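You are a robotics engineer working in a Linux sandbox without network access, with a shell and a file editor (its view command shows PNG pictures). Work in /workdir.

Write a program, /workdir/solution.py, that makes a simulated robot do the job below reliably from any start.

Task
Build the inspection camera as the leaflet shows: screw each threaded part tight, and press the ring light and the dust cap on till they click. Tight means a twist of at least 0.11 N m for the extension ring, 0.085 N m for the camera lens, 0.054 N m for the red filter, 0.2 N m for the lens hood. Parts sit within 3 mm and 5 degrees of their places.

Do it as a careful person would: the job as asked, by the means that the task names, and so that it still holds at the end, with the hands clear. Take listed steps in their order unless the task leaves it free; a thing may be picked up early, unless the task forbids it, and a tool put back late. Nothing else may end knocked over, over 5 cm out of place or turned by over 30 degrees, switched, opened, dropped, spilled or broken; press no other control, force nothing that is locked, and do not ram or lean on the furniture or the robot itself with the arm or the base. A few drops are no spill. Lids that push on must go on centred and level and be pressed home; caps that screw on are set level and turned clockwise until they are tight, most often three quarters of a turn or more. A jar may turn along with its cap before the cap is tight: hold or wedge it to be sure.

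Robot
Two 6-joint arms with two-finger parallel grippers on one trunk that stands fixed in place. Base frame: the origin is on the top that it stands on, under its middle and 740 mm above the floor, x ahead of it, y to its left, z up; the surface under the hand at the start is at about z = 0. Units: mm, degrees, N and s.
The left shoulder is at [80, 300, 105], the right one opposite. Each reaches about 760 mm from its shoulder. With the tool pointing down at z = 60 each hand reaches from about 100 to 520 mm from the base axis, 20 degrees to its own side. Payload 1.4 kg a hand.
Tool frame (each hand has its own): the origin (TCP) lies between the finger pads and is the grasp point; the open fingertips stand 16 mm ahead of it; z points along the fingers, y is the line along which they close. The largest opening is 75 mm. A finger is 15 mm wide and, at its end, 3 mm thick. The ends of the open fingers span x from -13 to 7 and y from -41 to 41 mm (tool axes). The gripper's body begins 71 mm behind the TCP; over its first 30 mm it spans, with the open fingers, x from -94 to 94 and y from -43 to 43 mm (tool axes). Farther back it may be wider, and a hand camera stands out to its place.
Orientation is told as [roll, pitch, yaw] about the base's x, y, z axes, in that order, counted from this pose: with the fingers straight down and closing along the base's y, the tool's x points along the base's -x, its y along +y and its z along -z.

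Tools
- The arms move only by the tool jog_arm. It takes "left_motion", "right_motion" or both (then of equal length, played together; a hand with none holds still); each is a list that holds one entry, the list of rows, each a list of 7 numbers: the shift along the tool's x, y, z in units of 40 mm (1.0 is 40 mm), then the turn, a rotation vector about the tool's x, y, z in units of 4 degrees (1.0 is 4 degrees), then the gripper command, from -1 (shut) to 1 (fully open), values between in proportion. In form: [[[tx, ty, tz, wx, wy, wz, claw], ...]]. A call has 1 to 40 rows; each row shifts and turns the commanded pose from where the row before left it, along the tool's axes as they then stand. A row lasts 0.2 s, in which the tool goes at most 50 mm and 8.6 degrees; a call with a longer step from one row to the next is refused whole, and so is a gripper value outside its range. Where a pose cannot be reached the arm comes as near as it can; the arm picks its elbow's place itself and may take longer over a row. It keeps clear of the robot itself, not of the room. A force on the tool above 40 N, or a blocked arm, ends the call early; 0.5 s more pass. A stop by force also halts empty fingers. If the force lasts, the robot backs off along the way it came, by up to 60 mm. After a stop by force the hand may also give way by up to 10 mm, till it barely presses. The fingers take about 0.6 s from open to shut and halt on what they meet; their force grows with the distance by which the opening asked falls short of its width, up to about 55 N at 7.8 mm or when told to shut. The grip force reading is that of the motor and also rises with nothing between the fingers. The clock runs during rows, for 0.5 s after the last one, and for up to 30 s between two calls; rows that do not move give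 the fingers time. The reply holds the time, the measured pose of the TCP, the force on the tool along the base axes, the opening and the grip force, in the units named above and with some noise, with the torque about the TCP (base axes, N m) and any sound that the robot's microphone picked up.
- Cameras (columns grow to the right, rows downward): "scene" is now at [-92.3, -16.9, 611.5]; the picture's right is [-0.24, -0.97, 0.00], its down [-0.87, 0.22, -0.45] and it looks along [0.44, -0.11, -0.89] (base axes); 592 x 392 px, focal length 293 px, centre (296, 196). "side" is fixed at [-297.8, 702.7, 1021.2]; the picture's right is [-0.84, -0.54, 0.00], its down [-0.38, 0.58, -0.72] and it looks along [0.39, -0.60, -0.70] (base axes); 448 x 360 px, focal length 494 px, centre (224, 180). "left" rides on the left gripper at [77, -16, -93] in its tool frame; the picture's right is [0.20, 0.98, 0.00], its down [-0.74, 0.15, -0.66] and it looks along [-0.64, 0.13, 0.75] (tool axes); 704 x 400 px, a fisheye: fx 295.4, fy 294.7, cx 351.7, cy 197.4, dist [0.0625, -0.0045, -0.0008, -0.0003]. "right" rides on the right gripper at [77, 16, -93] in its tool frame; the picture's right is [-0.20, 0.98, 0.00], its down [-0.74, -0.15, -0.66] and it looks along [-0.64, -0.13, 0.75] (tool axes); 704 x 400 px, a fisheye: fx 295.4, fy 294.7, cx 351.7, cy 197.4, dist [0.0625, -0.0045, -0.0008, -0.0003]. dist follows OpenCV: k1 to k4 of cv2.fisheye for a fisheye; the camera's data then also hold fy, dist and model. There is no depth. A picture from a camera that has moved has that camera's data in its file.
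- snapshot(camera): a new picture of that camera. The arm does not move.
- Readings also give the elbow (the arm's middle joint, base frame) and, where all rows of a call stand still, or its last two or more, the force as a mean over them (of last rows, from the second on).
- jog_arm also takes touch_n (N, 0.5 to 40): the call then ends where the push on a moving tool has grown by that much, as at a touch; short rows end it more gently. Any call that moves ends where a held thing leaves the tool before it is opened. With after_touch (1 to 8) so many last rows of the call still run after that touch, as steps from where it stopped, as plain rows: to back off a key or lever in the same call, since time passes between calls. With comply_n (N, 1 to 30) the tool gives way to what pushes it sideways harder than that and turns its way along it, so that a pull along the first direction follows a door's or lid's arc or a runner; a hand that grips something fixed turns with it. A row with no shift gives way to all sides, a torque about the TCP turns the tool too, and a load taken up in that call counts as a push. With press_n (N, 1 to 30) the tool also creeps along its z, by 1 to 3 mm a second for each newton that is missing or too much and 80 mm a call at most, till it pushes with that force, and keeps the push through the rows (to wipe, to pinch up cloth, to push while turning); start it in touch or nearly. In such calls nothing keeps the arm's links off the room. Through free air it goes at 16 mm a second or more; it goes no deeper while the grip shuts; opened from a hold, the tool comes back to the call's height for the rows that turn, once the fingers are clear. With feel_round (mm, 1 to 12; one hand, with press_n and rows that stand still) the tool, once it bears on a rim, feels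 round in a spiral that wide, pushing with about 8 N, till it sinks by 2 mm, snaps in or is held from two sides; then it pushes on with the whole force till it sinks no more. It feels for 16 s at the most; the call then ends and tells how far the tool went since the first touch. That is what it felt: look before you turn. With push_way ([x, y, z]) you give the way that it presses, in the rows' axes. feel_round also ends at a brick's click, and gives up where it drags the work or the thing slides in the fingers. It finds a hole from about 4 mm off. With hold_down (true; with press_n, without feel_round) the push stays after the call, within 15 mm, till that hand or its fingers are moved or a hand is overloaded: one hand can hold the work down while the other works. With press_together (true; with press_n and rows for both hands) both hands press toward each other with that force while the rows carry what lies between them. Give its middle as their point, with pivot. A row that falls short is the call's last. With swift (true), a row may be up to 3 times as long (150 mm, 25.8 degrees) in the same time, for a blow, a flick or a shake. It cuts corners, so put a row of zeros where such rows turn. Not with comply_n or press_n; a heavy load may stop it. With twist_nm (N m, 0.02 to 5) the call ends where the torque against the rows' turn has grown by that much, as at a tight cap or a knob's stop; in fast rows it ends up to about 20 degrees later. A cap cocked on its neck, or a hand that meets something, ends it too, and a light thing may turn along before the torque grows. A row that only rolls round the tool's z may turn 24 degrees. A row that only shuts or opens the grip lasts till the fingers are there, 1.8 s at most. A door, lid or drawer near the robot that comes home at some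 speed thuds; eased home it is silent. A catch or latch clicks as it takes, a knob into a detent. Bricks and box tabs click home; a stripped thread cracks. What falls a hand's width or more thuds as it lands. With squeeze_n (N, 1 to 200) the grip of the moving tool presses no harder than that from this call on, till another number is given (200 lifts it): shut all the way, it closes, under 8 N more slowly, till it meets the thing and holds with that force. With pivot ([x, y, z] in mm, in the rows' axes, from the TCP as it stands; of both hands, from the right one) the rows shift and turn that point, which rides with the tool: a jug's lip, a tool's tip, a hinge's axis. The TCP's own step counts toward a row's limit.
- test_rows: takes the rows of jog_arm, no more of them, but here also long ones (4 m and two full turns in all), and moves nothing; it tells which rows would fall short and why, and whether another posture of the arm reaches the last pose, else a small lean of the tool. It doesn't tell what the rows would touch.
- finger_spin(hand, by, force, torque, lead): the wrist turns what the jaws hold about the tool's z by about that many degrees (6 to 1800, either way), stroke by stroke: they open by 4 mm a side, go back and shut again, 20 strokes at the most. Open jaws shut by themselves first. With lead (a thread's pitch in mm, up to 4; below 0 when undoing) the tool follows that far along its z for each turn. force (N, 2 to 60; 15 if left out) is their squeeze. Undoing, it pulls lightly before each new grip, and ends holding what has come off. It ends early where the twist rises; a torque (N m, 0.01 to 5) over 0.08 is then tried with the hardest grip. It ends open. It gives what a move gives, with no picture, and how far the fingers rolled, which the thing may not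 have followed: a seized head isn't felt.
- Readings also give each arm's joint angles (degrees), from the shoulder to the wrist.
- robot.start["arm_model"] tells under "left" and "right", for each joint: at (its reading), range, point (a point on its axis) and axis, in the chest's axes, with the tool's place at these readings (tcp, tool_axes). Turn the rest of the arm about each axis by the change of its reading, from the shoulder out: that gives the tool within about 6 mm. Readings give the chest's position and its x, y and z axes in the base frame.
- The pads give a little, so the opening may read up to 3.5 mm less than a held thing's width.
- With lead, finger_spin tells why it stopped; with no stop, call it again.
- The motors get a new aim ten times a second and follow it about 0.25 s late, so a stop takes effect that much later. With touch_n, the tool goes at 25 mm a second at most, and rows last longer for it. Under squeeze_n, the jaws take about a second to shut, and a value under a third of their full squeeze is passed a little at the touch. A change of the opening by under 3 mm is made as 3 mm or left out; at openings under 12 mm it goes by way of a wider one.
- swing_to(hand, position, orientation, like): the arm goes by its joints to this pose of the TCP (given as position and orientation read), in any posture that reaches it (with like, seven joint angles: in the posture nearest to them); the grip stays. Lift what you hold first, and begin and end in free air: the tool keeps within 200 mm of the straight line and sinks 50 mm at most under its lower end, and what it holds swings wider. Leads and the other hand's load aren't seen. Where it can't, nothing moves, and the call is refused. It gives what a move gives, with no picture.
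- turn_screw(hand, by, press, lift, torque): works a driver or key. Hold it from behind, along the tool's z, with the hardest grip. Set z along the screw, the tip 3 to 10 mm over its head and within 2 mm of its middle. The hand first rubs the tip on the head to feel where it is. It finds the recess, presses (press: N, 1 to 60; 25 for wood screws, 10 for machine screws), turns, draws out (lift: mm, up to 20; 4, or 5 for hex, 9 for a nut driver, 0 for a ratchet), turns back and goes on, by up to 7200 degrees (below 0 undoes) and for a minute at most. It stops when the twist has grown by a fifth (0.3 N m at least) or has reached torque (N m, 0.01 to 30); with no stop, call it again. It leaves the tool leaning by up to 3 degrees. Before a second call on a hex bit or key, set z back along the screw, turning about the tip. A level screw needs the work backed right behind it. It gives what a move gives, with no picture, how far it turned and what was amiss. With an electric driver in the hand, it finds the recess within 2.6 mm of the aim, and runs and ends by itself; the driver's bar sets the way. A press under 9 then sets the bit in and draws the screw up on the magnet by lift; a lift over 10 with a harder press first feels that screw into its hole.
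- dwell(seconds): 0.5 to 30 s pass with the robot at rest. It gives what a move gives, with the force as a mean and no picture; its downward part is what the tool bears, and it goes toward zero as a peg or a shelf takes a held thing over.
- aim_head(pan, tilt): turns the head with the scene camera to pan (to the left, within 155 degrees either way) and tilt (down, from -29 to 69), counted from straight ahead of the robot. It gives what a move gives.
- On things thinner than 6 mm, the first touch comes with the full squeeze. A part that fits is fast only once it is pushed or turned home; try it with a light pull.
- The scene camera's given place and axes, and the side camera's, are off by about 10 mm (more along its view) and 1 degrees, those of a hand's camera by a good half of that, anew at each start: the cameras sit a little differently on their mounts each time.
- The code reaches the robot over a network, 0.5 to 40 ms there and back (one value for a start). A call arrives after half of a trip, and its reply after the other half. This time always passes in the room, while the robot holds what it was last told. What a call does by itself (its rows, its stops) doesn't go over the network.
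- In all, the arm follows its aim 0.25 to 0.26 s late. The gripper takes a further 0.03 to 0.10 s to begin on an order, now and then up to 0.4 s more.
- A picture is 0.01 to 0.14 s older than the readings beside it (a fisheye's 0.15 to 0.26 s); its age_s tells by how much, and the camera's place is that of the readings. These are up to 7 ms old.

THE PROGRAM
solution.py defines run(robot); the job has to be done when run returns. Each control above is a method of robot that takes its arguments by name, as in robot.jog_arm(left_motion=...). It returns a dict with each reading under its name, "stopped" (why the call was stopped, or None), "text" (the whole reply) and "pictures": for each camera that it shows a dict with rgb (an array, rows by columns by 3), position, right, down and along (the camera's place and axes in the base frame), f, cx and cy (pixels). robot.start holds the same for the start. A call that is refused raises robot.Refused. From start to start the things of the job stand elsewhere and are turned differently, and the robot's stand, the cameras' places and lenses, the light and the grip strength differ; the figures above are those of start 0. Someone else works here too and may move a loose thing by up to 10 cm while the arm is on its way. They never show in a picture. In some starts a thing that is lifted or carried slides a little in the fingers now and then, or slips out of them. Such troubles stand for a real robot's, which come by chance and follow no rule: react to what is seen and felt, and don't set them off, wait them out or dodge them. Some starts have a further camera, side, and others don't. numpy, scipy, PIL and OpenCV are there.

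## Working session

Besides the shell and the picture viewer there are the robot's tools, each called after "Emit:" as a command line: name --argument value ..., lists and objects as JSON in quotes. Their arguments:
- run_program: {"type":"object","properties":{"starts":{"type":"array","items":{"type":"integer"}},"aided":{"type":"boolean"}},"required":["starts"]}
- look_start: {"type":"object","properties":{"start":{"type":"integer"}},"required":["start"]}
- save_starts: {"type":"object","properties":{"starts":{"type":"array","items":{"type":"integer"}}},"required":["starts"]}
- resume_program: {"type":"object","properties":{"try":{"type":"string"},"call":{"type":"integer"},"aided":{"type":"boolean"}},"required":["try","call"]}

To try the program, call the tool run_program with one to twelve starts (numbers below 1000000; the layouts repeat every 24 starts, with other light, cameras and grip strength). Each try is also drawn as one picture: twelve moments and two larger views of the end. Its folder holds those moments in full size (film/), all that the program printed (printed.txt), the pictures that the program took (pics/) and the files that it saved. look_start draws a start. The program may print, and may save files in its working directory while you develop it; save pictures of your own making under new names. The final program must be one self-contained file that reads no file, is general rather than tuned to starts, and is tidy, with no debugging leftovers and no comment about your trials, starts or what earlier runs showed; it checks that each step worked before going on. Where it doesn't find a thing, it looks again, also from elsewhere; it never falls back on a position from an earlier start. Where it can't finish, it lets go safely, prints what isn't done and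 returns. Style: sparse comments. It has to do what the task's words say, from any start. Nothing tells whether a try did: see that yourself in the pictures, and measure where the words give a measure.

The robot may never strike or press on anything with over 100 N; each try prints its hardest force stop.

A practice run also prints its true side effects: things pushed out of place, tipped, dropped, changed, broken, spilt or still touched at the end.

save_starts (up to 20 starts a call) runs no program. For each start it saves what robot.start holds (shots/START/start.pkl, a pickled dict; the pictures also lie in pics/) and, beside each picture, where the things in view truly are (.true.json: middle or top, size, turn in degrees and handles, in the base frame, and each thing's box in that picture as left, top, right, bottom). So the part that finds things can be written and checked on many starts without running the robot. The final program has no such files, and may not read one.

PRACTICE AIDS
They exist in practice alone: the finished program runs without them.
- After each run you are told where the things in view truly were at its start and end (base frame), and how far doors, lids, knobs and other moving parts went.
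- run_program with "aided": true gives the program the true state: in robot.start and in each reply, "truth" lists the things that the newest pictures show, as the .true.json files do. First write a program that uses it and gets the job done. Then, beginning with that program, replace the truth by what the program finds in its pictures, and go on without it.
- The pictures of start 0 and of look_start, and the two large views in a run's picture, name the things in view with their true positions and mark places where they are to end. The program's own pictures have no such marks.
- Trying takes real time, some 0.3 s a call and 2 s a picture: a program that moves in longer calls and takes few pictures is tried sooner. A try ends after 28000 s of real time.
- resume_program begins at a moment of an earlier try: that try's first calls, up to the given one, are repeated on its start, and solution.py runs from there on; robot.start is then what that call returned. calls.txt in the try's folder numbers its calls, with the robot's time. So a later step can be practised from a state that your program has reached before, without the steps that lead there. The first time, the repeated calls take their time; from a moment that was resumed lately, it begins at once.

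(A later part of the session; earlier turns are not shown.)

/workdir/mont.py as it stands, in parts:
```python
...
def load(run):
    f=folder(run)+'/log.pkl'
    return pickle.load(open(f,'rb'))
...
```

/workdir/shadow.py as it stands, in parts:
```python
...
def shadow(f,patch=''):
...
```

```bash
cd /workdir && cat src/f_bench.py src/g_paths.py
```

```text
# ---------------------------------------------------------------- seeing

SCENE = 'scene'
ON_TABLE = np.array([1, 1, 0, 0, 0, 1.0])
SIDEWAYS = np.array([1, 1, 0, 0, 0, 0.0])
JOSTLE = np.array([2, 2, 0, 0, 0, 5.0])


class Bench:
    """What is known of the arms and the parts, kept up to date from pictures."""

    def __init__(self, robot):
        self.robot, self.belief = robot, Belief()
        self.arms = [Arm(robot, self.belief, hand) for hand in SIDE]
        self.stack, self.placed, self.misses, self.leaflet = {BODY: 0.0}, [], [], None
        self.belief.reset(SCENE, [8, 8, 12, 1, 1, 1])

    def base_of(self, part):
        return BODY if part in self.stack else part

    def pose_of(self, part):
        return self.belief.pose(self.base_of(part)) @ pose(self.stack.get(part, 0) * UP)

    def place_of(self, part):
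        return self.pose_of(part)[:3, 3]

    def posts(self, part):
        """Upright cylinders (x, y, radius, top) that enclose a part and what is built on it."""
        T = self.pose_of(part)
        if part is BODY:
            return [(*T[:2, 3], part.reach, 41), (*T[:2, 3], 19, part.height)] + [
                post for upper in self.stack if upper is not BODY for post in self.posts(upper)]
        x, y, z = apply(T, part.height / 2 * UP)
        if tilt(T) > 20:
            return [(x, y, np.hypot(part.radius, part.height / 2), z + part.radius)]
        return [(x, y, part.radius, z + part.height / 2)]

    def top(self, part=BODY):
        if part is BODY:
            return max(height + upper.height for upper, height in self.stack.items())
        return self.posts(part)[0][3]

    def parking(self, arm):
        return arm.pointing([230, 430 * SIDE[arm.hand], 140], 0)

    def note_loss(self, part):
        if part in self.placed:
            self.placed.remove(part)
            self.misses.append((part, self.belief.pose(part)[:3, 3]))
        if part is not BODY:
            self.stack.pop(part, None)

    def note_pick(self, arm, part):
        def in_hand():
            T = inverse(arm.tool()) @ self.belief.pose(part)
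            return pose(T[:3, 3] * [1, 0, 1], ry(np.degrees(np.arctan2(-T[0, 2], -T[2, 2]))) @ DOWN)

        kept = np.array([1, 0, 1, 0, 1, 0])
        self.belief.derive(part, in_hand, arm.keys + [part], kept, 0.25 + 0.25 * kept)
        arm.holding = part

    def note_put(self, arm, part):
        def on_table():
            T = arm.tool() @ self.belief.pose(part)
            return pose(T[:3, 3] * [1, 1, 0], rz(heading(T[:3, 0])))

        self.belief.derive(part, on_table, arm.keys + [part], ON_TABLE, [1.5, 1.5, 0.1, 0.05, 0.05, 2 * (part is BODY)])

    def find_fingers(self, arm):
        """Learns where the hand's camera sits from the outline of the fingers."""
        def expected():
            return inverse(self.belief.pose(arm.mount))

        def model(T):
            return finger_outline(arm.opening)

        for width in (34, WIDEST):
            arm.grip(width)
            picture, doubt = arm.snapshot(), np.diag(np.square([5, 5, 5, 0.6, 0.6, 0.6]))
            fit = max((Fit(picture, model, search(picture, model, pose(nearer * UP) @ expected(), doubt), doubt)
                       for nearer in (-18, -9, 0, 9, 18)), key=lambda fit: fit.support)
            self.belief.observe(expected, [arm.mount], fit.pose, fit.information, 100)
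            log('fingers', fit.support, self.belief.numbers(arm.mount))

    def seen_from(self, arm, part):
        """The pose of part in the arm's camera as a function of the belief, and what it depends on."""
        if part is arm.holding:
            return lambda: inverse(self.belief.pose(arm.mount)) @ self.belief.pose(part), [arm.mount, part]
        return lambda: inverse(arm.camera()) @ self.belief.pose(part), arm.keys + [part]

    def sight(self, arm, picture, part, reach=0.0, ignoring=None):
        """Seeks part within reach of where it is believed to be: True if it is there, None if that is unclear."""
        expected, keys = self.seen_from(arm, part)
        guess = expected()
        others = [(other, self.seen_from(arm, other)[0]()) for other in self.placed if other is not part]
        others += [(upper, T @ pose(height * UP)) for other, T in others if other is BODY 
                   for upper, height in self.stack.items() if height]
        others = [(other, T) for other, T in others if length(T[:3, 3]) < length(guess[:3, 3]) + 30
                  and unit(T[:3, 3]) @ unit(guess[:3, 3]) > 0.75]

        def model(T):
            return stack_outline(self.stack if part is BODY else {part: 0}, T, others, ignoring)

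        known = self.belief.doubt(expected, keys)
        doubt = known + np.diag(np.square((1 + reach / 3) * SIDEWAYS))
        leeway = doubt + np.diag(np.square([0.5, 0.5, 0.5, 0.3, 0.3, 3]))
        fit = Fit(picture, model, guess, leeway, (4, 3, 2, 2))
        if fit.support < 0.88 and fit.count > 15:
            start = search(picture, model, guess, doubt, range(-42, 43, 6) if part is BODY else [0])
            fit = max(fit, Fit(picture, model, start, leeway, (4, 4, 3, 2, 2)), key=lambda fit: fit.support)
        shift = gap(guess, fit.pose)
        tracked = length(shift[:2]) < 4 and known[:2, :2].max() < 16
        seen = fit.count > 30 and fit.support > (0.58 if tracked or part is BODY else 0.78)
        taken = False
        if seen:
            information = fit.information / (1 + 8 * max(0.0, 0.85 - fit.support)) ** 2
            self.belief.loosen(part, shift * [0, 0, 0, 0, 0, part is BODY])
            taken = self.belief.observe(expected, keys, fit.unbiased, information, 20)
            if not taken:
                self.belief.loosen(part, length(shift[:2]) * SIDEWAYS)
                taken = self.belief.observe(expected, keys, fit.unbiased, information / 10, 30)
        log_fit(picture, part, model, fit, taken, self.belief)
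        if taken or seen and tracked:
            return True
        return False if fit.count > 90 and fit.support < 0.33 else None

    def watch_load(self, arm, picture):
        """Follows the held part, which may have slid in the fingers."""
        part = arm.holding
        expected, keys = self.seen_from(arm, part)
        doubt = np.diag(np.square([1.5, 0.3, 2, 0.3, 2, 1]))

        def model(T):
            return stack_outline(self.stack if part is BODY else {part: 0}, T)

        fit = Fit(picture, model, expected(), doubt / 2, (4, 3, 2))
        if fit.support < 0.65:
            starts = [search(picture, model, expected() @ pose(-slide * UP), doubt)
                      for slide in np.arange(0, part.height - part.grip, 4)]
            slid = max((Fit(picture, model, start, doubt) for start in starts), key=lambda fit: fit.support)
            fit = slid if slid.support > fit.support + 0.15 else fit
        taken = False
        if fit.support > 0.6:
            shift = gap(expected(), fit.pose) * [1, 0, 1, 0, 1, 0]
            self.belief.loosen(part, shift * (length(shift * [1, 0, 1, 0, 0.5, 0]) > 1.5))
            taken = self.belief.observe(expected, keys, fit.pose, fit.information / 2, 60)
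        log_fit(picture, part, model, fit, taken, self.belief)

    def view(self, arm):
        picture = arm.snapshot()
        mask_fingers(picture, self.belief.pose(arm.mount), arm.opening)
        return picture

    def look(self, arm, target, reach=6.0, ignoring=None):
        """Checks every part in the hand's view, and above all the target."""
        picture = self.view(arm)
        if arm.holding:
            self.watch_load(arm, picture)
        for part in [part for part in self.placed if part not in (target, arm.holding)]:
            centre = self.seen_from(arm, part)[0]()[:3, 3]
            if length(centre) < 290 and picture.shows(picture.project(centre)):
                if self.sight(arm, picture, part) is False and not self.sight(arm, picture, part, 25):
                    log('GONE', tru(part))
                    self.note_loss(part)
        if target is not arm.holding and not any(self.sight(arm, picture, target, r, ignoring) for r in (reach, 25)):
            raise Lost(target)
        return picture

    def measure(self, arm, part):
        """How far part is from its seat on the camera, as a nudge; None if it is not on the camera."""
        picture = self.look(arm, BODY, ignoring=part)
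        base, doubt = self.seen_from(arm, BODY)[0](), np.diag(np.square([3, 3, 2, 3, 3, 1]))
        below = {other: height for other, height in self.stack.items() if other is not part}
        seat, rim = base @ pose(part.seat * UP), max(height + other.height for other, height in below.items())

        def model(T):
            return stack_outline({part: 0}, T, [(other, base @ pose(height * UP)) for other, height in below.items()])

        fits = [Fit(picture, model, seat, doubt / 4, (3, 2, 2))]
        for rise in np.arange(0, rim - part.seat + 4, 4) if fits[0].support < 0.85 else ():
            fits.append(Fit(picture, model, search(picture, model, seat @ pose(rise * UP), doubt), doubt))
        fit = max(fits, key=lambda fit: fit.support + 0.08 * (fit is fits[0]))
        log_fit(picture, part, model, fit, True, self.belief)
        log('measured', part.name, fit.support, gap(seat, fit.pose))
        return gap(seat, fit.pose) if fit.support > 0.65 else None

    def scan(self, picture, camera, keys, wanted, leniency=1.0):
        """Searches the whole picture for the wanted parts; camera gives its pose from the belief."""
        colours, eye = colour_maps(picture), camera()
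        x, y = np.moveaxis(apply(inverse(self.leaflet), TABLE)[..., :2], -1, 0)
        allowed = np.float32(((x < 0) | (np.abs(y) > 250)) & (TABLE[..., 0] > -70) & (np.abs(TABLE[..., 1] + 30) < 500))
        sheet = [(x, y, 0) for x in (-4, 160) for y in np.linspace(-225, 225, 9)]
        paint_out(colours, picture, eye, apply(self.leaflet, sheet), 0.55)
        paint_out(colours, picture, eye, drum(0 * UP, 50, 55))
        for arm in self.arms:
            paint_out(colours, picture, eye, arm.foot + [(x, y, 0) for x in (-38, 38) for y in (-102, 102)])
            if SCENE in keys:
                paint_out(colours, picture, eye, apply(arm.tool(), hand_points(WIDEST) * 1.2 + 15 * UP))
        for part in sorted(RINGS, key=lambda part: part in wanted):
            if part in wanted:
                misses = sum(length(TABLE - place) < 35 for other, place in self.misses if other is part)
                place = spot(colours, picture, eye, part, leniency * allowed * 0.65 ** misses)
                if place is None:
                    continue
                self.belief.reset(part, [100, 100, 0.1, 0.05, 0.05, 25 * (part is BODY)], pose(place))
                ray, information = unit(place - eye[:3, 3]), np.zeros((6, 6))
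                information[:3, :3] = (np.eye(3) - np.outer(ray, ray)) / 2.5 ** 2
                self.belief.observe(lambda: inverse(camera()) @ self.belief.pose(part), keys + [part],
                                    inverse(eye) @ pose(place), information)
                self.placed.append(part)
            if part in self.placed and all(part is not arm.holding for arm in self.arms):
                for x, y, radius, top in self.posts(part):
                    paint_out(colours, picture, eye, drum([x, y, 0], radius + 3, top))

# ---------------------------------------------------------------- keeping clear

def hand_points(opening):
    points = [(x, y, z) for x in np.linspace(-94, 94, 9) for y in (-43, 0, 43) for z in (-68, -105)]
    for z, back, thickness in ((FINGERTIP, -4, 3), (3, -16, 5), (-11, -31, 8), (-26, -49, 14), (-41, -66, 20),
                               (-60, -88, 30)):
        for share in np.linspace(0, 1, 2 + int(-back / 16)):
            points += [(7 + share * (back - 7), side * (opening / 2 + (1 - share) * thickness), z) for side in (-1, 1)]
        points += [(7, side * opening / 2, z) for side in (-1, 1)]
    return np.array(points)


def load_points(part, held, slide=0.0):
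    foot = np.vstack([drum(0 * UP, part.reach, 4)[::3], 0 * UP])
    return np.vstack([hand_points(part.width), apply(held, foot), apply(held, foot) + slide * UP])


def off_posts(points, posts):
    """Distance from the nearest of some upright cylinders (x, y, radius, top)."""
    return np.maximum(length(points[:, None, :2] - posts[:, :2]) - posts[:, 2], points[:, 2:] - posts[:, 3]).min()


def off_pole(points):
    return np.hypot(points[:, 0] + 0.22 * (points[:, 2] - 50), points[:, 1]).min() - 26


class Space:
    """The free room for one hand, given as points in its tool frame."""

    def __init__(self, bench, arm, points, without=()):
        self.arm, self.points, self.leaflet = arm, points, inverse(bench.leaflet)
        self.feet = [other.foot for other in bench.arms]
        posts = [(0, 0, 50, 55), (0, 0, 36, 105)]
        posts += [(*other.foot[:2], 45, 120) if other is arm else (*other.foot[:2], 90, 450) for other in bench.arms]
        for part in bench.placed:
            if part not in without and all(part is not other.holding for other in bench.arms):
                posts += bench.posts(part)
        if BODY not in bench.placed and len(bench.stack) > 2:
            posts.append((*bench.place_of(BODY)[:2], 130, bench.top()))
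        self.posts = np.array(posts, float)
        self.guarded = np.array([(0, 0, 59, 147)] + [(x, y, *size) for x, y, _ in self.feet for size in ((80, 126), (49, 400))])

    def room(self, T):
        """How far the hand at T is from other things, and from where the robot may hold it off itself."""
        q = self.arm.joints(T)
        if joint_room(q) < 2.5:
            return np.array([-100, -100])
        points, read = apply(T, self.points), apply(forward(self.arm.hand, q), self.points)
        x, y, z = apply(self.leaflet, points).T
        leaflet = np.maximum(0.45 * z - 0.89 * x - 4, np.abs(y) - 225).min()
        plate = (np.abs(read[:, None] - self.feet) - [52, 117, 80]).max(-1).min()
        return np.array([min(off_posts(points, self.posts), off_pole(points), leaflet, z[self.points[:, 2] < 0].min()),
                         min(off_posts(read, self.guarded), off_pole(read), plate)])

    def least(self, poses):
        return np.min([self.room(T) for T in poses], axis=0)

    def polar(self, T):
        offset = T[:3, 3] - self.arm.foot
        roll, lean = self.arm.stance(T)
        return np.array([length(offset[:2]), heading(offset), offset[2], np.clip(roll, -119, 119), lean])

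    def leg(self, a, b):
        """Poses between two (radius, bearing, z, roll, lean), on a curve round the arm's foot."""
        count = int(max(length((b - a)[:3] / [20, 4, 20]), length((b - a)[3:]) / 7, abs((b - a)[1:4:2].sum()) / 7)) + 1
        for radius, bearing, z, roll, lean in np.linspace(a, b, count + 1)[1:]:
            yield self.arm.pointing(self.arm.foot + rz(bearing) @ [radius, 0, z], roll, lean)

    def routes(self, T, tight=False):
        """Clear ways to T, the shortest first, among those that rise, cross by at most one stop, and sink."""
        start, end = self.polar(self.arm.tool()), self.polar(T)
        lowest, ways = max(start[2], end[2]), [[start, end]]
        for z in [lowest] + [z for z in (95, 120, 145, 165) if z > lowest + 8]:
            stops = [np.array([radius, bearing, z, roll, 0]) for radius in (190, 250, 310) for roll in (start[3], end[3])
                     for bearing in np.linspace(start[1], end[1], 3)]
            for rise, sink in ((z, z), (z, end[2]), (start[2], z), (start[2], end[2])):
                for nearest in (0, 180):
                    first, last = (np.r_[max(s[0], nearest), s[1], level, s[3:]] for s, level in ((start, rise), (end, sink)))
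                    ways += [[start, first, last, end]] + [[start, first, stop, last, end] for stop in stops]
        ways.sort(key=lambda way: length(np.diff(way, axis=0) * [1, 5, 1, 1, 1]).sum())
        room, own = self.least([*self.leg(start, start), T])
        needed = (np.clip(room - 1, -5, 3), np.clip(own - 3, -60, -8)) if tight else (np.clip(room - 1, 4, 14), min(0, own - 1))
        known = {}

        def clear(a, b):
            if (*a, *b) not in known:
                known[(*a, *b)] = all((self.room(step) > needed).all() for step in self.leg(a, b))
            return known[(*a, *b)]

        tried = []
        for way in ways:
            legs = [(a, b) for a, b in zip(way, way[1:]) if length(a - b) > 0.5] or [(start, end)]
            if all(clear(a, b) for a, b in legs) and np.ravel(legs).tolist() not in tried:
                tried.append(np.ravel(legs).tolist())
                yield [step for a, b in legs for step in self.leg(a, b)]
```

```bash
cd /workdir && cat src/h_hands.py
```

```text
# ---------------------------------------------------------------- handling the parts

STROKE = 108.0
PAD = 5.0  # from the fingertips back to the middle of a hold
# Places to search from: bearing outward and radius from the arm's foot, and roll.
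VIEWS = ((-20, 170, -100), (-70, 200, -60), (-45, 270, 0), (0, 270, 0), (20, 170, 100), (55, 190, 100))


def jaw_gap(part):
    return min(WIDEST, part.width + 22)


class Hands(Bench):
    """Finds, picks up and sets down parts, with one arm at work at a time."""

    def __init__(self, robot):
        super().__init__(robot)
        self.active, self.surveyed, self.setbacks = None, [], 0

    def choose(self, arm):
        if self.active not in (None, arm):
            self.retire()
        self.active = arm

    def space(self, arm, slide=0.0):
        if arm.holding:
            return Space(self, arm, load_points(arm.holding, self.belief.pose(arm.holding), slide))
        return Space(self, arm, hand_points(max(arm.width, arm.opening)))

    def route(self, arm, T):
        """A way to T; if possible, one that stays clear even if the load slides down."""
        slide = arm.holding.height - arm.holding.grip if arm.holding else 0
        for slide, tight in dict.fromkeys([(slide, False), (0, False), (0, True)]):
            space = self.space(arm, slide)
            for way in islice(space.routes(T, tight), 6):
                if space.least(way)[1] > 50 * self.setbacks or arm.allows(way):
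                    return way
        raise Trouble('there is no clear way')

    def travel(self, arm, T):
        self.choose(arm)
        arm.follow(self.route(arm, T))
        if (np.abs(arm.aim - arm.q) > 1.6 * FRICTION + 0.7).any() and arm.holding is not BODY:
            log('resync', arm.aim - arm.q)
            arm.swing(arm.q)

    def retire(self):
        arm = self.active
        if arm:
            self.travel(arm, self.parking(arm))
            arm.swing(arm.q)
        self.active = None

    def missing(self):
        return [part for part in PARTS if self.base_of(part) is part and part not in self.placed]

    def scan_with_head(self, pan, leniency):
        self.robot.aim_head(pan=pan, tilt=58 if pan else 62)
        picture = Picture(self.robot.snapshot(camera=SCENE)['pictures'][SCENE])
        if self.leaflet is None:
            self.leaflet = spot_leaflet(colour_maps(picture), picture, picture.given)[1]
        self.scan(picture, lambda: picture.given @ self.belief.pose(SCENE), [SCENE], self.missing(), leniency)

    def scan_with_hand(self, arm):
        picture, wanted = self.view(arm), self.missing()
        self.scan(picture, arm.camera, arm.keys, wanted, 5)
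        for part in wanted:
            if part in self.placed and not self.sight(arm, picture, part, 15):
                self.placed.remove(part)

    def find(self):
        """Looks for the parts whose places are unknown: with the head, then with each hand from several places."""
        for leniency in (1, 2.5):
            self.retire()
            for pan in (0, -35, 35):
                self.scan_with_head(pan, leniency)
                if not self.missing():
                    return
            for arm, (bearing, radius, roll) in [(arm, view) for views in (VIEWS[:1], VIEWS[1:]) for arm in self.arms for view in views]:
                side = SIDE[arm.hand]
                T = arm.pointing(arm.foot + rz(side * bearing) @ [radius, 0, 135], side * roll)
                if (self.space(arm).room(T) > (14, 0)).all():
                    self.travel(arm, T)
                    self.scan_with_hand(arm)
                    if self.missing() and (bearing, radius, roll) == VIEWS[0]:
                        self.scan_with_head(35 * side, leniency)
                    if not self.missing():
                        return
        raise Trouble('not found: ' + ', '.join(part.name for part in self.missing()))

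    def survey(self, arm):
        """Looks at one part from three sides, which shows how the arm's readings are off."""
        if arm in self.surveyed:
            return
        space = Space(self, arm, hand_points(WIDEST))

        def views(part):
            return [arm.pointing(self.place_of(part) + max(z, self.top(part) + 35) * UP, roll)
                    for z, roll in ((125, 0), (100, -90), (100, 90))]

        part = min(self.placed, key=lambda part: abs(length(self.place_of(part) - arm.foot) - 270) + self.top(part)
                   - 20 * min(*space.least(views(part)), 20))
        for k in range(3):
            if (space.room(views(part)[k]) > (12, 0)).all():
                self.travel(arm, views(part)[k])
                self.look(arm, part)
        self.surveyed.append(arm)

    def gripping(self, arm, part, T, roll, lean=0.0):
        """The tool pose that has the fingers on a part at T, square to the body's sides."""
        height = max(part.grip, self.top() - 82) if part is BODY else part.grip
        point = apply(T, (height + PAD) * UP)
        if part is BODY:
            roll += wrap(heading(T[:3, 0]) - heading(point - arm.foot) - roll, 90)
        return arm.pointing(point, roll, lean) @ pose((PAD - FINGERTIP) * UP)

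    def best_of(self, arm, part, options, rise):
        """Of some (cost, tool pose), the best that leaves the open hand room from rise above it on, or None."""
        space, ranked = Space(self, arm, hand_points(jaw_gap(part)), [part]), []
        for cost, T in options:
            way = [pose(z * UP) @ T for z in (rise, rise / 2, 0)]
            if space.room(T)[0] > 3:
                room, own = space.least(way)
                if room > 3 and own > -45:
                    ranked.append((cost - min(room, 16) - min(own, 6) / 3, own, way))
        for _, own, way in sorted(ranked, key=lambda entry: entry[0])[:6]:
            if own > 5 + 50 * self.setbacks:
                return way[-1]
            self.choose(arm)
            approach = next(space.routes(way[0]), None) or next(space.routes(way[0], tight=True), None)
            around = [pose(rz(angle) @ [5 + min(self.setbacks, 3), 0, -2]) @ way[-1] for angle in (0, 90, 180, 270)]
            if approach and arm.allows(approach, way + around):
                return way[-1]
        return None

    def grasp(self, arm, part, T, leans=(0,)):
        """The best stance for picking up a part at T, or None."""
        rolls = np.arange(-135, 136, 90) if part is BODY else np.arange(-STROKE, STROKE + 1, 12)
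        options = [(abs(roll - STROKE) / 100 + abs(lean) / 5, self.gripping(arm, part, T, roll, lean))
                   for roll in rolls for lean in leans]
        best = self.best_of(arm, part, options, max(45, (self.top() if part is BODY else part.height) - part.grip + 10))
        return None if best is None else arm.stance(best @ pose((FINGERTIP - PAD) * UP))

    def reach_for(self, arm, part, stance):
        """Lowers the open hand round the part, looking on the way whether it is still there."""
        self.survey(arm)
        base = self.base_of(part)

        def goal(rise):
            return arm.raised(self.gripping(arm, part, self.pose_of(part), *stance), rise)

        def check(slack):
            self.look(arm, base, slack)
            if length((goal(0) - arm.tool())[:2, 3]) > slack or self.missing():
                raise Trouble('something has been moved')

        arm.width, clear = jaw_gap(part), self.top(part) + 7 + FINGERTIP - goal(0)[2, 3]
        self.travel(arm, goal(max(clear + 22, 65)))
        check(20)
        arm.move(goal(clear), 12)
        arm.settle(goal(clear), across=2, along=3)
        check(6)
        arm.move(goal(1), 6)
        check(6)
        arm.settle(goal(0), across=1.0)

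    def shut_on(self, arm, part, squeeze=200.0):
        arm.grip(0, squeeze)
        if abs(arm.opening + 1 - part.width) > 3:
            log('bad grip', arm.opening)
            raise Lost(part)

    def pick(self, arm, part, stance):
        self.reach_for(arm, part, stance)
        self.shut_on(arm, part, 200 if part is BODY else 45)
        self.note_pick(arm, part)
        log('picked', part.name, arm.hand, *stance, arm.opening)
        arm.move(arm.raised(arm.tool(), 25), 10)
        self.look(arm, part)

    def carrying(self, arm, place, roll):
        """The tool pose that stands the held part upright with its foot at place."""
        held = self.belief.pose(arm.holding)
        lean = np.degrees(np.arctan2(held[0, 2], -held[2, 2]))
        return arm.pointing(place, roll, lean) @ pose(-held[:3, 3])

    def foot(self, arm):
        return apply(arm.tool(), self.belief.pose(arm.holding)[:3, 3])

    def set_down(self, arm, place, roll):
        part = arm.holding
        self.travel(arm, arm.raised(self.carrying(arm, place, roll), 25))
        self.look(arm, part)
        arm.move(self.carrying(arm, place + 6 * UP, roll), 10)
        arm.move(self.carrying(arm, place - UP, roll), 2)
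        arm.follow([arm.tool()], push=6)
        self.note_put(arm, part)
        self.let_go(arm, part)
        self.look(arm, part)

    def let_go(self, arm, part):
        arm.holding = None
        arm.relax()
        arm.grip(jaw_gap(part))
        arm.move(arm.raised(arm.tool(), self.top(part) + FINGERTIP + 16 - arm.tool()[2, 3]), 8)

    def free_places(self, part, gap):
        posts = np.array([post for other in self.placed if other is not part for post in self.posts(other)]).reshape(-1, 4)
        return [place for place in TABLE[125:231:8, 160:411:8].reshape(-1, 3)
                if (length(place[:2] - posts[:, :2]) > part.reach + posts[:, 2] + gap).all()]

    def carry(self, part, places):
        """Takes part to the first of the places where one hand can put it; the hand leans if it has to."""
        arms = sorted(self.arms, key=lambda arm: length(self.place_of(part) - arm.foot))
        for leans in ((0,), (15, -15, 30, -30)):
            stances = [(arm, stance) for arm in arms for stance in [self.grasp(arm, part, self.pose_of(part), leans)] if stance]
            for place in places() if stances else ():
                for arm, stance in stances:
                    there = self.grasp(arm, part, pose(place, rz(heading(place - arm.foot) + 10)), stance[1:])
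                    if there:
                        self.pick(arm, part, stance)
                        self.set_down(arm, place, there[0])
                        log('carried', part.name, arm.hand, place)
                        return True
        return False
```

```bash
cd /workdir && cat src/j_job.py
```

```text
# ---------------------------------------------------------------- the job

THREAD = 1050.0  # degrees until a thread begins to bind
EASY_PUSH = 9


class Job(Hands):
    def __init__(self, robot):
        super().__init__(robot)
        self.todo, self.seated, self.offered, self.turned = list(PARTS[1:]), False, None, 0.0

    def stroke(self, arm, part, place):
        """The widest span of rolls in which the arm can fit part to a body at place, highest first."""
        space = Space(self, arm, hand_points(jaw_gap(part)), [BODY, part])
        above = max(other.seat + other.height for other in PARTS[:PARTS.index(part)])
        low, high = (place + (z + part.grip + FINGERTIP) * UP for z in (part.seat, above + 14))
        spans = [[]]
        for roll in np.arange(STROKE, -STROKE - 1, -18):
            if space.least([arm.pointing(at, roll) for at in (low, low + 4 * UP if spans[-1] else high)]).min() > 0:
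                spans[-1].append(roll)
            else:
                spans.append([])
        span = max(spans, key=len)
        return (span[0], span[-1]) if len(span) > (5 if part.twist else 2) else None

    def seat_body(self, must_move):
        """Moves the body to where the hands work well and the fewest parts need handing over."""
        here, loose = self.place_of(BODY), [self.place_of(part) for part in self.placed if part is not BODY]

        def cost(place):
            builders = [arm for arm in self.arms if 185 < length(place - arm.foot) < 352]
            handed = sum(all(length(other - arm.foot) > 440 for arm in builders) for other in loose)
            crowding = sum(max(0, 110 - length(self.place_of(part) - place)) / 40
                           for part in self.placed if part not in (BODY, EXTENSION, LENS))
            return (handed + crowding * (1 + 9 * must_move) + 20 * (not builders) + max(0, 185 - length(place)) / 30
                    + (place is not here) + length(place - here) / 400)

        def suitable():
            for place in sorted(self.free_places(BODY, 12) + [here] * (not must_move), key=cost):
                if any(all(self.stroke(arm, part, place) for part in self.todo) for arm in self.arms):
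                    yield place

        if next(suitable(), here) is not here:
            return self.carry(BODY, lambda: (place for place in suitable() if length(place - here) > 15))
        return False

    def present(self, arm, part, roll):
        """Brings the held part beside the camera and then over it, its foot centred just above the top."""
        top, place = self.top(), self.place_of(BODY)

        def over(height, aside=0.0):
            return self.carrying(arm, self.place_of(BODY) + (top + height) * UP + aside, roll)

        def check(reach):
            self.look(arm, BODY, reach)
            held = self.belief.pose(part)
            if length(self.place_of(BODY) - place) > 25:
                raise Trouble('the camera body has been moved')
            if held[2, 3] > part.grip + FINGERTIP + 6 or tilt(held) > 6:
                raise Trouble(f'the {part.name} has slid in the fingers')

        sides = [arm.raised(over(0, side * over(0)[:3, 1]), 20) for side in (-62, 62)]
        sides = [T for T in sides if (self.space(arm).room(T) > (8, 0)).all()]
        if sides:
            self.travel(arm, min(sides, key=lambda T: length(T[:3, 3] - arm.foot)))
            check(15)
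        self.travel(arm, arm.raised(over(0), 18))
        check(6)
        arm.move(over(8), 6)
        for _ in range(2):
            check(3)
            arm.settle(over(4), self.belief.pose(part)[:3, 3], along=1.8)
        st(self, arm, part, 'over')

    def stir(self, arm, height, radius, twist):
        """Circles the held part under a light push; turning it meanwhile lets it slide into its seat."""
        roll, centre = arm.stance()[0], self.place_of(BODY) + min(height, self.foot(arm)[2]) * UP
        arm.follow([self.carrying(arm, centre + rz(60 * k) @ [share * radius, 0, 0], roll - twist * (k + 1) / 9)
                    for k, share in enumerate([0.5] + [1] * 6 + [0.5, 0])], push=4)
        st(self, arm, arm.holding, 'stirred')

    def insert(self, arm, part):
        roll, centre, top = arm.stance()[0], self.place_of(BODY), self.top()
        arm.move(self.carrying(arm, centre + (top - 2) * UP, roll), 1.5)
        st(self, arm, part, 'down')
        for radius, twist in ((1.2, 18), (2.2, 18), (3.2, -36)):
            self.stir(arm, top, radius, twist)
            if part.seat > top - 5 or self.foot(arm)[2] < top - 3:
                break
        else:
            raise Trouble(f'the {part.name} does not go in')
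        if self.foot(arm)[2] > part.seat + 4:
            arm.move(self.carrying(arm, centre + (part.seat + 3) * UP, roll), 4)
            st(self, arm, part, 'deep')
            self.stir(arm, part.seat + 6, 1.5, 30)
        arm.holding, self.turned = None, 0.0
        self.placed.remove(part)
        self.stack[part] = part.seat + 1

    def screw(self, arm, part, first, last):
        """Turns the part stroke by stroke until it twice takes well over the twist asked; the push holds the body."""
        wanted, push, tight = max(0.24, 1.65 * part.twist), EASY_PUSH, 0
        T = arm.tool()
        while tight < 2:
            if self.turned > 1.5 * THREAD:
                self.turned = 0.7 * THREAD
                raise Trouble(f'the {part.name} does not get tight')
            dragged = length((arm.tool() - T)[:2, 3]) > 10
            if arm.stance(T)[0] - last < 12 or dragged:
                T = self.regrip(arm, part, first)
            angle = min(72 if self.turned < THREAD - 72 else 24, arm.stance(T)[0] - last) if push == EASY_PUSH else 11
            centre = self.place_of(BODY)
            arm.turn(T, centre, angle, 6 if angle > 24 else 2, push)
            T, twist = pose(centre, rz(-angle)) @ pose(-centre) @ T, arm.twist()
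            self.turned += angle
            self.stack[part] = part.seat + 1
            st(self, arm, part, '  turned %d p%d tw%.2f' % (self.turned, push, twist))
            tight = tight + 1 if twist > wanted and push > EASY_PUSH else 0
            if not tight:
                push = min(26, push + 6) if twist > 0.14 or dragged else EASY_PUSH
        log('tight after', self.turned)
        if self.turned < 0.6 * THREAD and self.setbacks < 3:
            arm.turn(T, centre, arm.stance(T)[0] - first, 4, EASY_PUSH)
            raise Lost(part)

    def regrip(self, arm, part, roll):
        arm.relax()
        arm.grip(part.width + 16)
        self.belief.loosen(BODY, JOSTLE)
        if length((self.gripping(arm, part, self.pose_of(part), roll) - arm.tool())[:2, 3]) > 5:
            self.look(arm, BODY, 15)
            arm.move(self.gripping(arm, part, self.pose_of(part), arm.stance()[0]), 4)
        now = arm.stance()[0]
        arm.turn(pose(UP) @ self.gripping(arm, part, self.pose_of(part), now), self.place_of(BODY), now - roll, 8)
        self.look(arm, BODY)
        arm.settle(self.gripping(arm, part, self.pose_of(part), roll), across=0.9)
        self.shut_on(arm, part)
        return arm.tool()

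    def press(self, arm, part):
        """Pushes harder and harder until the part clicks."""
        T = arm.tool()
        for force in (12, 18, 23, 28, 32, 36):
            if not arm.clicked:
                T[2, 3] = arm.tool()[2, 3] - 1
                arm.follow([T], push=force)
                st(self, arm, part, '  press %d' % force)

    def fasten(self, arm, part, first, last):
        if part is LIGHT:
            self.regrip(arm, part, arm.stance()[0])
        else:
            self.shut_on(arm, part)
        if part.twist:
            self.screw(arm, part, first, last)
        elif part.clicks:
            self.press(arm, part)
        else:
            arm.turn(arm.tool(), self.place_of(BODY), min(20, arm.stance()[0] - last), 4, 6)
        st(self, arm, part, 'done')
        self.stack[part] = part.seat
        self.let_go(arm, part)
        self.belief.loosen(BODY, JOSTLE)
        felt = part.twist or part.clicks and arm.clicked
        if felt:
            self.todo.remove(part)
        off = self.measure(arm, part)
        log('MOUNTED', tru(part, BODY))
        if not felt:
            if off is None or length(off[:2]) > 2.5 or off[2] > 2.5 - part.clicks or length(off[3:5]) > 5:
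                raise Lost(part)
            self.todo.remove(part)

    def seek_on_camera(self, arm, part, roll):
        """A part that got away may have stayed on the camera."""
        self.travel(arm, arm.raised(arm.pointing(self.place_of(BODY) + (self.top() + 25) * UP, roll), 35))
        off, self.offered = self.measure(arm, part), None
        if off is not None and length(off[:2]) < 6 and off[2] < 14:
            self.stack[part], self.offered = part.seat + max(off[2], 0), part
        elif off is not None:
            self.belief.reset(part, [3, 3, 2, 3, 3, 0], self.pose_of(BODY) @ pose(part.seat * UP) @ nudge(off))
            self.placed.append(part)

    def put_aside(self, arm):
        part, here = arm.holding, arm.tool()[:3, 3] * [1, 1, 0]
        for place in sorted(self.free_places(part, 45), key=lambda place: length(place - here)):
            stance = length(place - arm.foot) > 190 and self.grasp(arm, part, pose(place), arm.stance()[1:])
            if stance:
                return self.set_down(arm, place, stance[0])
        raise Trouble(f'there is no room for the {part.name}')

    def advance(self, part):
        """One step toward having part on the camera."""
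        if BODY not in self.placed or self.missing() and self.offered not in self.missing():
            return self.find()
        for arm in self.arms:
            if arm.holding:
                return self.put_aside(arm)
        if not self.seated:
            for arm in self.arms:
                self.survey(arm)
            if not self.missing():
                self.seat_body(must_move=False)
                self.seated = True
            return
        body = self.place_of(BODY)
        arms = sorted(self.arms, key=lambda arm: length(self.place_of(part) - arm.foot) + length(body - arm.foot))
        builders = {arm: span for arm in arms for span in [self.stroke(arm, part, body)] if span}
        for arm, (first, last) in builders.items():
            if part in self.missing():
                return self.seek_on_camera(arm, part, first)
            if part in self.stack:
                self.reach_for(arm, part, [max(last + 20, first - 90 * (self.setbacks % 2))])
                return self.fasten(arm, part, first, last)
            stance = self.grasp(arm, part, self.pose_of(part))
            if stance:
                self.pick(arm, part, stance)
                self.offered, arm.clicked = part, False
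                self.present(arm, part, first)
                self.insert(arm, part)
                return self.fasten(arm, part, first, last)

        def handy():
            places = [place for place in self.free_places(part, 25) if length(place - body) > 115
                      and any(185 < length(place - arm.foot) < 410 for arm in builders)]
            places.sort(key=lambda place: length(place - self.place_of(part)))
            return (place for place in places if any(self.grasp(arm, part, pose(place)) for arm in builders))

        self.offered = None
        if builders and self.carry(part, handy):
            return
        if builders and length(self.place_of(part) - body) > 150 or not self.seat_body(must_move=True):
            raise Lost(part)

    def recover(self, trouble):
        """Takes the load off the hand at work and lifts it."""
        if isinstance(trouble, Lost):
            self.note_loss(trouble.part)
        arm = self.active
        if arm and length((arm.tool() - self.parking(arm))[:3, 3]) > 30:
            if not arm.holding:
                arm.relax()
                arm.grip(max(arm.width, jaw_gap(self.todo[0] if self.todo else CAP), arm.opening + 16 * (arm.width == 0)))
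            arm.move(arm.raised(arm.tool(), 60), 8)

    def attempt(self, step):
        """Runs a step; if it goes wrong, brings the robot back to where it can go on."""
        for _ in range(3):
            try:
                return step()
            except (Trouble, self.robot.Refused) as trouble:
                log('TROUBLE', trouble, tru(*self.todo[:1], BODY))
                self.setbacks += 1
                step = partial(self.recover, trouble)

    def wake(self):
        for arm in self.arms:
            arm.swing(arm.joints(self.parking(arm)))
            self.find_fingers(arm)

    def build(self):
        self.wake()
        for part in PARTS[1:]:
            self.setbacks = 0
            for _ in range(24):
                if part in self.todo and self.setbacks < 7:
                    self.attempt(partial(self.advance, part))
            if part in self.todo:
                break
        for arm in self.arms * 2:
            if arm.holding:
                self.attempt(partial(self.put_aside, arm))
        self.attempt(self.retire)
        print('Not mounted: ' + ', '.join(part.name for part in self.todo) if self.todo else 'The camera is built.')
```

```bash
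cd /workdir && cat shadow.py | head -80; cat fm.py; cat dv.sh; ls runs | tail -5
```

```text
# python3 shadow.py [patch code] [runs] : replays traces through the current estimator
import glob,pickle,sys,types,numpy as np,cv2
from multiprocessing import Pool
def module(patch=''):
    m=types.ModuleType('sol');sys.modules['sol']=m
    exec(''.join(open(f).read() for f in sorted(glob.glob('/workdir/src/[a-z]_*.py'))+['/workdir/devlog.py'])+'\n'+patch,m.__dict__);return m
def shadow(f,patch=''):
    m=module(patch);run=f.split('/')[-1][:-4];a=run.split('.');BY={p.name:p for p in m.PARTS}
    class R: start=pickle.load(open('/workdir/runs/%03d_start%s/log.pkl'%(int(a[0]),a[1]),'rb'))['start']
    J=m.Job(R);arms={a.hand:a for a in J.arms};ev=pickle.load(open(f,'rb'));out=dict(run=run,over=[],fits=[],lost=[]);cur={}
    P=lambda p:m.Picture({**p,'rgb':cv2.imdecode(p['png'],1)})
    def lf(picture,part,model,fit,taken,belief):
        arm=cur['arm']
        if fit.count>30: out['fits'].append(dict(call=cur['call'],hand=arm.hand,part=part.name,q=arm.q,play=cur['play'],held=arm.holding and arm.holding.name,pose=fit.pose,info=fit.information,support=fit.support,taken=taken,count=fit.count,shift=sys._getframe(1).f_locals.get('shift'),known=sys._getframe(1).f_locals.get('known'),surprise=getattr(belief,'surprise',0),truth=cur['truth'].get(part.name),n=len(J.stack),target=part.name==cur['target']))
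    m.log_fit=lf;way={h:np.zeros(6) for h in arms}
    def state(s):
        J.placed=[BY[n] for n in s['placed'] if BY[n] in J.belief.slots];J.stack={BY[n]:BY[n].seat+h for n,h in s['stack'].items()};J.leaflet=s['leaflet']
        for h,a in arms.items(): a.holding=BY.get(s['holding'][h]);a.opening=s['opening'][h]
    fing={h:[e for e in ev if e[0]=='find_fingers' and e[1]==h] for h in arms}
    for h,arm in arms.items():
        def snap(arm=arm):
            e=fing[arm.hand].pop(0);arm.opening=e[3]['opening'][arm.hand];return P(e[2])
        arm.grip=lambda *a:None;arm.snapshot=snap;J.find_fingers(arm)
    for e in ev:
        arm=arms.get(e[1]) if len(e)>1 else None
        if e[0]=='note':
            q0=arm.q;arm.aim=e[3];arm.note(e[2]);mv=np.clip((abs(arm.q-q0)-.06)/(2*m.PLAY),0,1)
            way[e[1]]=way[e[1]]+mv*((np.sign(arm.q-q0) if e[3] is None else np.clip((e[3]-arm.q)/.25,-1,1))-way[e[1]])
        elif e[0]=='scan':
            state(e[3]);p=P(e[2]);w=[BY[n] for n in e[4]]
            if arm: m.mask_fingers(p,J.belief.pose(arm.mount),arm.opening);J.scan(p,arm.camera,arm.keys,w)
            else: J.scan(p,lambda:p.given@J.belief.pose('scene'),['scene'],w)
        elif e[0]=='look':
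            state(e[3]);arm.snapshot=lambda:P(e[2]);cur.update(arm=arm,call=e[7],truth=e[6],play=way[e[1]],target=e[4])
            if BY[e[4]] not in J.belief.slots: break
            try: J.look(arm,BY[e[4]],e[5])
            except m.Lost: out['lost'].append((e[7],e[4]))
        elif e[0]=='in_hand': J.note_pick(arm,BY[e[2]])
        elif e[0]=='on_table': J.note_put(arm,BY[e[2]])
        elif e[0]=='inspect': J.belief.loosen(m.BODY,m.JOSTLE)
        elif e[0]=='over':
            p=BY[e[2]];t=e[3][e[2]];T=arm.tool()@J.belief.pose(p)
            out['over'].append((e[4],e[2],m.apply(T,[0,0,p.height/2])-J.place_of(m.BODY)-(t['centre']-m.true_pose(e[3]['camera body'])[:3,3]),t['tilt'],m.tilt(T)))
    return out
def job(a): return shadow(*a)
if __name__=='__main__':
    fs=sorted(glob.glob('/workdir/traces/%s.pkl'%(sys.argv[2] if len(sys.argv)>2 else '*')))
    outs=Pool(2).map(job,[(f,sys.argv[1] if len(sys.argv)>1 else '') for f in fs],1);pickle.dump(outs,open('/tmp/shadow.pkl','wb'))
    E=np.array([o[2] for r in outs for o in r['over']]);xy=np.hypot(E[:,0],E[:,1]);F=[f for r in outs for f in r['fits']]
    print('xy rms %.2f'%np.sqrt((xy**2).mean()),'z mean %.2f sd %.2f'%(E[:,2].mean(),E[:,2].std()),'worst',[(r['run'],o[0],o[1].split()[-1],np.round(o[2],1).tolist()) for r in outs for o in r['over'] if np.hypot(*o[2][:2])>1.9 or abs(o[2][2])>2.9])
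    print('surprise 50/90/99',np.percentile([f['surprise'] for f in F if f['taken']],[50,90,99]).round(1),'taken %.2f'%np.mean([f['taken'] for f in F]),'held taken %.2f'%np.mean([f['taken'] for f in F if f['held']==f['part']]),'target support',np.percentile([f['support'] for f in F if f['target'] and f['held']!=f['part']],[1,5,50]).round(2))
    for r in outs:
        for c,n in r['lost']: print(' lost',r['run'],c,n,*['s%.2f n%d su%.0f'%(f['support'],f['count'],f['surprise'])+str((f['shift'].round(1).tolist(),np.sqrt(np.diag(f['known']))[:3].round(1).tolist())) for f in r['fits'] if f['call']==c and f['part']==n])
# python3 fm.py "RUN.START:calls RUN.START:calls" [cols] [scale] [crop] [nodots]
from mont import *
cols=int(sys.argv[2]) if len(sys.argv)>2 else 3;z=float(sys.argv[3]) if len(sys.argv)>3 else 1.5
crop=eval('np.s_['+(sys.argv[4] if len(sys.argv)>4 and sys.argv[4] else '60:330,215:485')+']')
ims=[];lb=[]
for item in sys.argv[1].split():
  run,sel=item.split(':');d=load(run)
  for c in np.ravel(eval(sel)):
    e=d['log'][c-1] if c<=len(d['log']) else {'call':''}
    if e['call']!='snapshot': continue
    p=list(e['r']['pictures'].values())[0];im=cv2.imdecode(p['png'],1)[crop]
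    im=cv2.resize((255*(im/255.)**.75).astype(np.uint8),None,fx=z,fy=z,interpolation=cv2.INTER_CUBIC);s=str(c)
    for f in e.get('fits',[]) if len(sys.argv)<6 else []:
        for u in f['uv'][::2]: cv2.circle(im,tuple(np.rint((u-[crop[1].start or 0,crop[0].start or 0]+.5)*z-.5).astype(int).tolist()),1,(255,0,255) if f['taken'] else (255,60,0),-1)
    fs=e.get('fits',[]);fs=fs[:1]+fs[1:][-1:]
    s+=''.join(' %s %.2f/%d/%.0f%s'%(f['name'].split()[-1][:4],f['support'],f['count'],f['surprise'],'' if f['taken'] else 'X') for f in fs)
    ims.append(np.ascontiguousarray(im[::-1,::-1] if 'scene' not in e['r']['pictures'] else im));lb.append(s)
montage(ims,cols,labels=lb);print(len(ims))
#!/bin/bash
# dv.sh RUN START [grep -v pattern]
for d in /workdir/runs/$(printf %03d $1)_start${2:-*}; do echo "== ${d##*/}"; grep -vE "spot|fingers|${3:-  turned}" $d/dev.txt | sed 's/; the commanded pose.*//' | cut -c1-${W:-130}; done
018_start12
018_start14
018_start2
018_start5
018_start8
```

```bash
cd /workdir && export OMP_NUM_THREADS=1 && python3 fm.py "18.0:175,177,180 18.8:167" 2 1.0 2>&1 | tail -3
```

```text
2
```

```bash
cd /workdir && export OMP_NUM_THREADS=1 && python3 - <<'E'
import pickle,numpy as np
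outs=pickle.load(open('/tmp/shadow.pkl','rb'))
from collections import defaultdict
D=defaultdict(list)
for r in outs:
    for f in r['fits']:
        if f['held']==f['part']: D[f['part']].append((round(float(f['support']),2),r['run'],f['call'],f['count']))
for k,v in D.items():
    s=np.array([x[0] for x in v]);print(k,len(v),np.percentile(s,[0,5,25,50,90]).round(2),'n',int(np.median([x[3] for x in v])),sorted(v)[:5])
E
python3 fm.py "18.0:175,176,178,179,180 18.8:167" 3 1.5 "" nodots
```

```text
camera body 22 [0.68 0.7  0.78 0.89 0.98] n 174 [(0.68, '18.11', 373, 174), (0.7, '18.11', 371, 175), (0.72, '18.11', 393, 170), (0.76, '18.11', 395, 170), (0.77, '18.11', 472, 173)]
extension ring 40 [0.78 0.83 0.9  0.96 1.  ] n 52 [(0.78, '18.0', 64, 49), (0.82, '18.0', 67, 49), (0.83, '17.4', 66, 52), (0.83, '18.2', 73, 52), (0.86, '18.10', 99, 51)]
camera lens 36 [0.54 0.59 0.69 0.74 0.96] n 68 [(0.54, '18.0', 175, 71), (0.54, '18.11', 156, 68), (0.61, '18.14', 153, 70), (0.62, '17.4', 226, 69), (0.66, '18.0', 178, 85)]
red filter 32 [0.83 0.9  0.97 0.99 1.  ] n 77 [(0.83, '18.2', 247, 75), (0.88, '18.2', 249, 75), (0.92, '18.10', 268, 74), (0.92, '18.10', 270, 74), (0.92, '18.10', 277, 74)]
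ring light 30 [0.76 0.76 0.78 0.83 0.87] n 180 [(0.76, '18.0', 342, 181), (0.76, '18.5', 383, 178), (0.76, '18.8', 319, 178), (0.77, '18.12', 367, 180), (0.77, '18.2', 343, 180)]
diffuser ring 28 [0.71 0.75 0.94 0.96 0.99] n 137 [(0.71, '18.12', 415, 137), (0.73, '18.12', 417, 138), (0.78, '18.12', 419, 138), (0.78, '18.12', 422, 138), (0.91, '17.4', 469, 138)]
lens hood 26 [0.77 0.77 0.84 0.86 1.  ] n 169 [(0.77, '17.4', 498, 170), (0.77, '17.4', 507, 171), (0.78, '17.4', 500, 171), (0.82, '18.2', 406, 171), (0.83, '18.0', 411, 173)]
dust cap 32 [1. 1. 1. 1. 1.] n 101 [(1.0, '17.4', 607, 102), (1.0, '17.4', 609, 102), (1.0, '17.4', 611, 102), (1.0, '17.4', 615, 101), (1.0, '18.0', 494, 95)]
3
```

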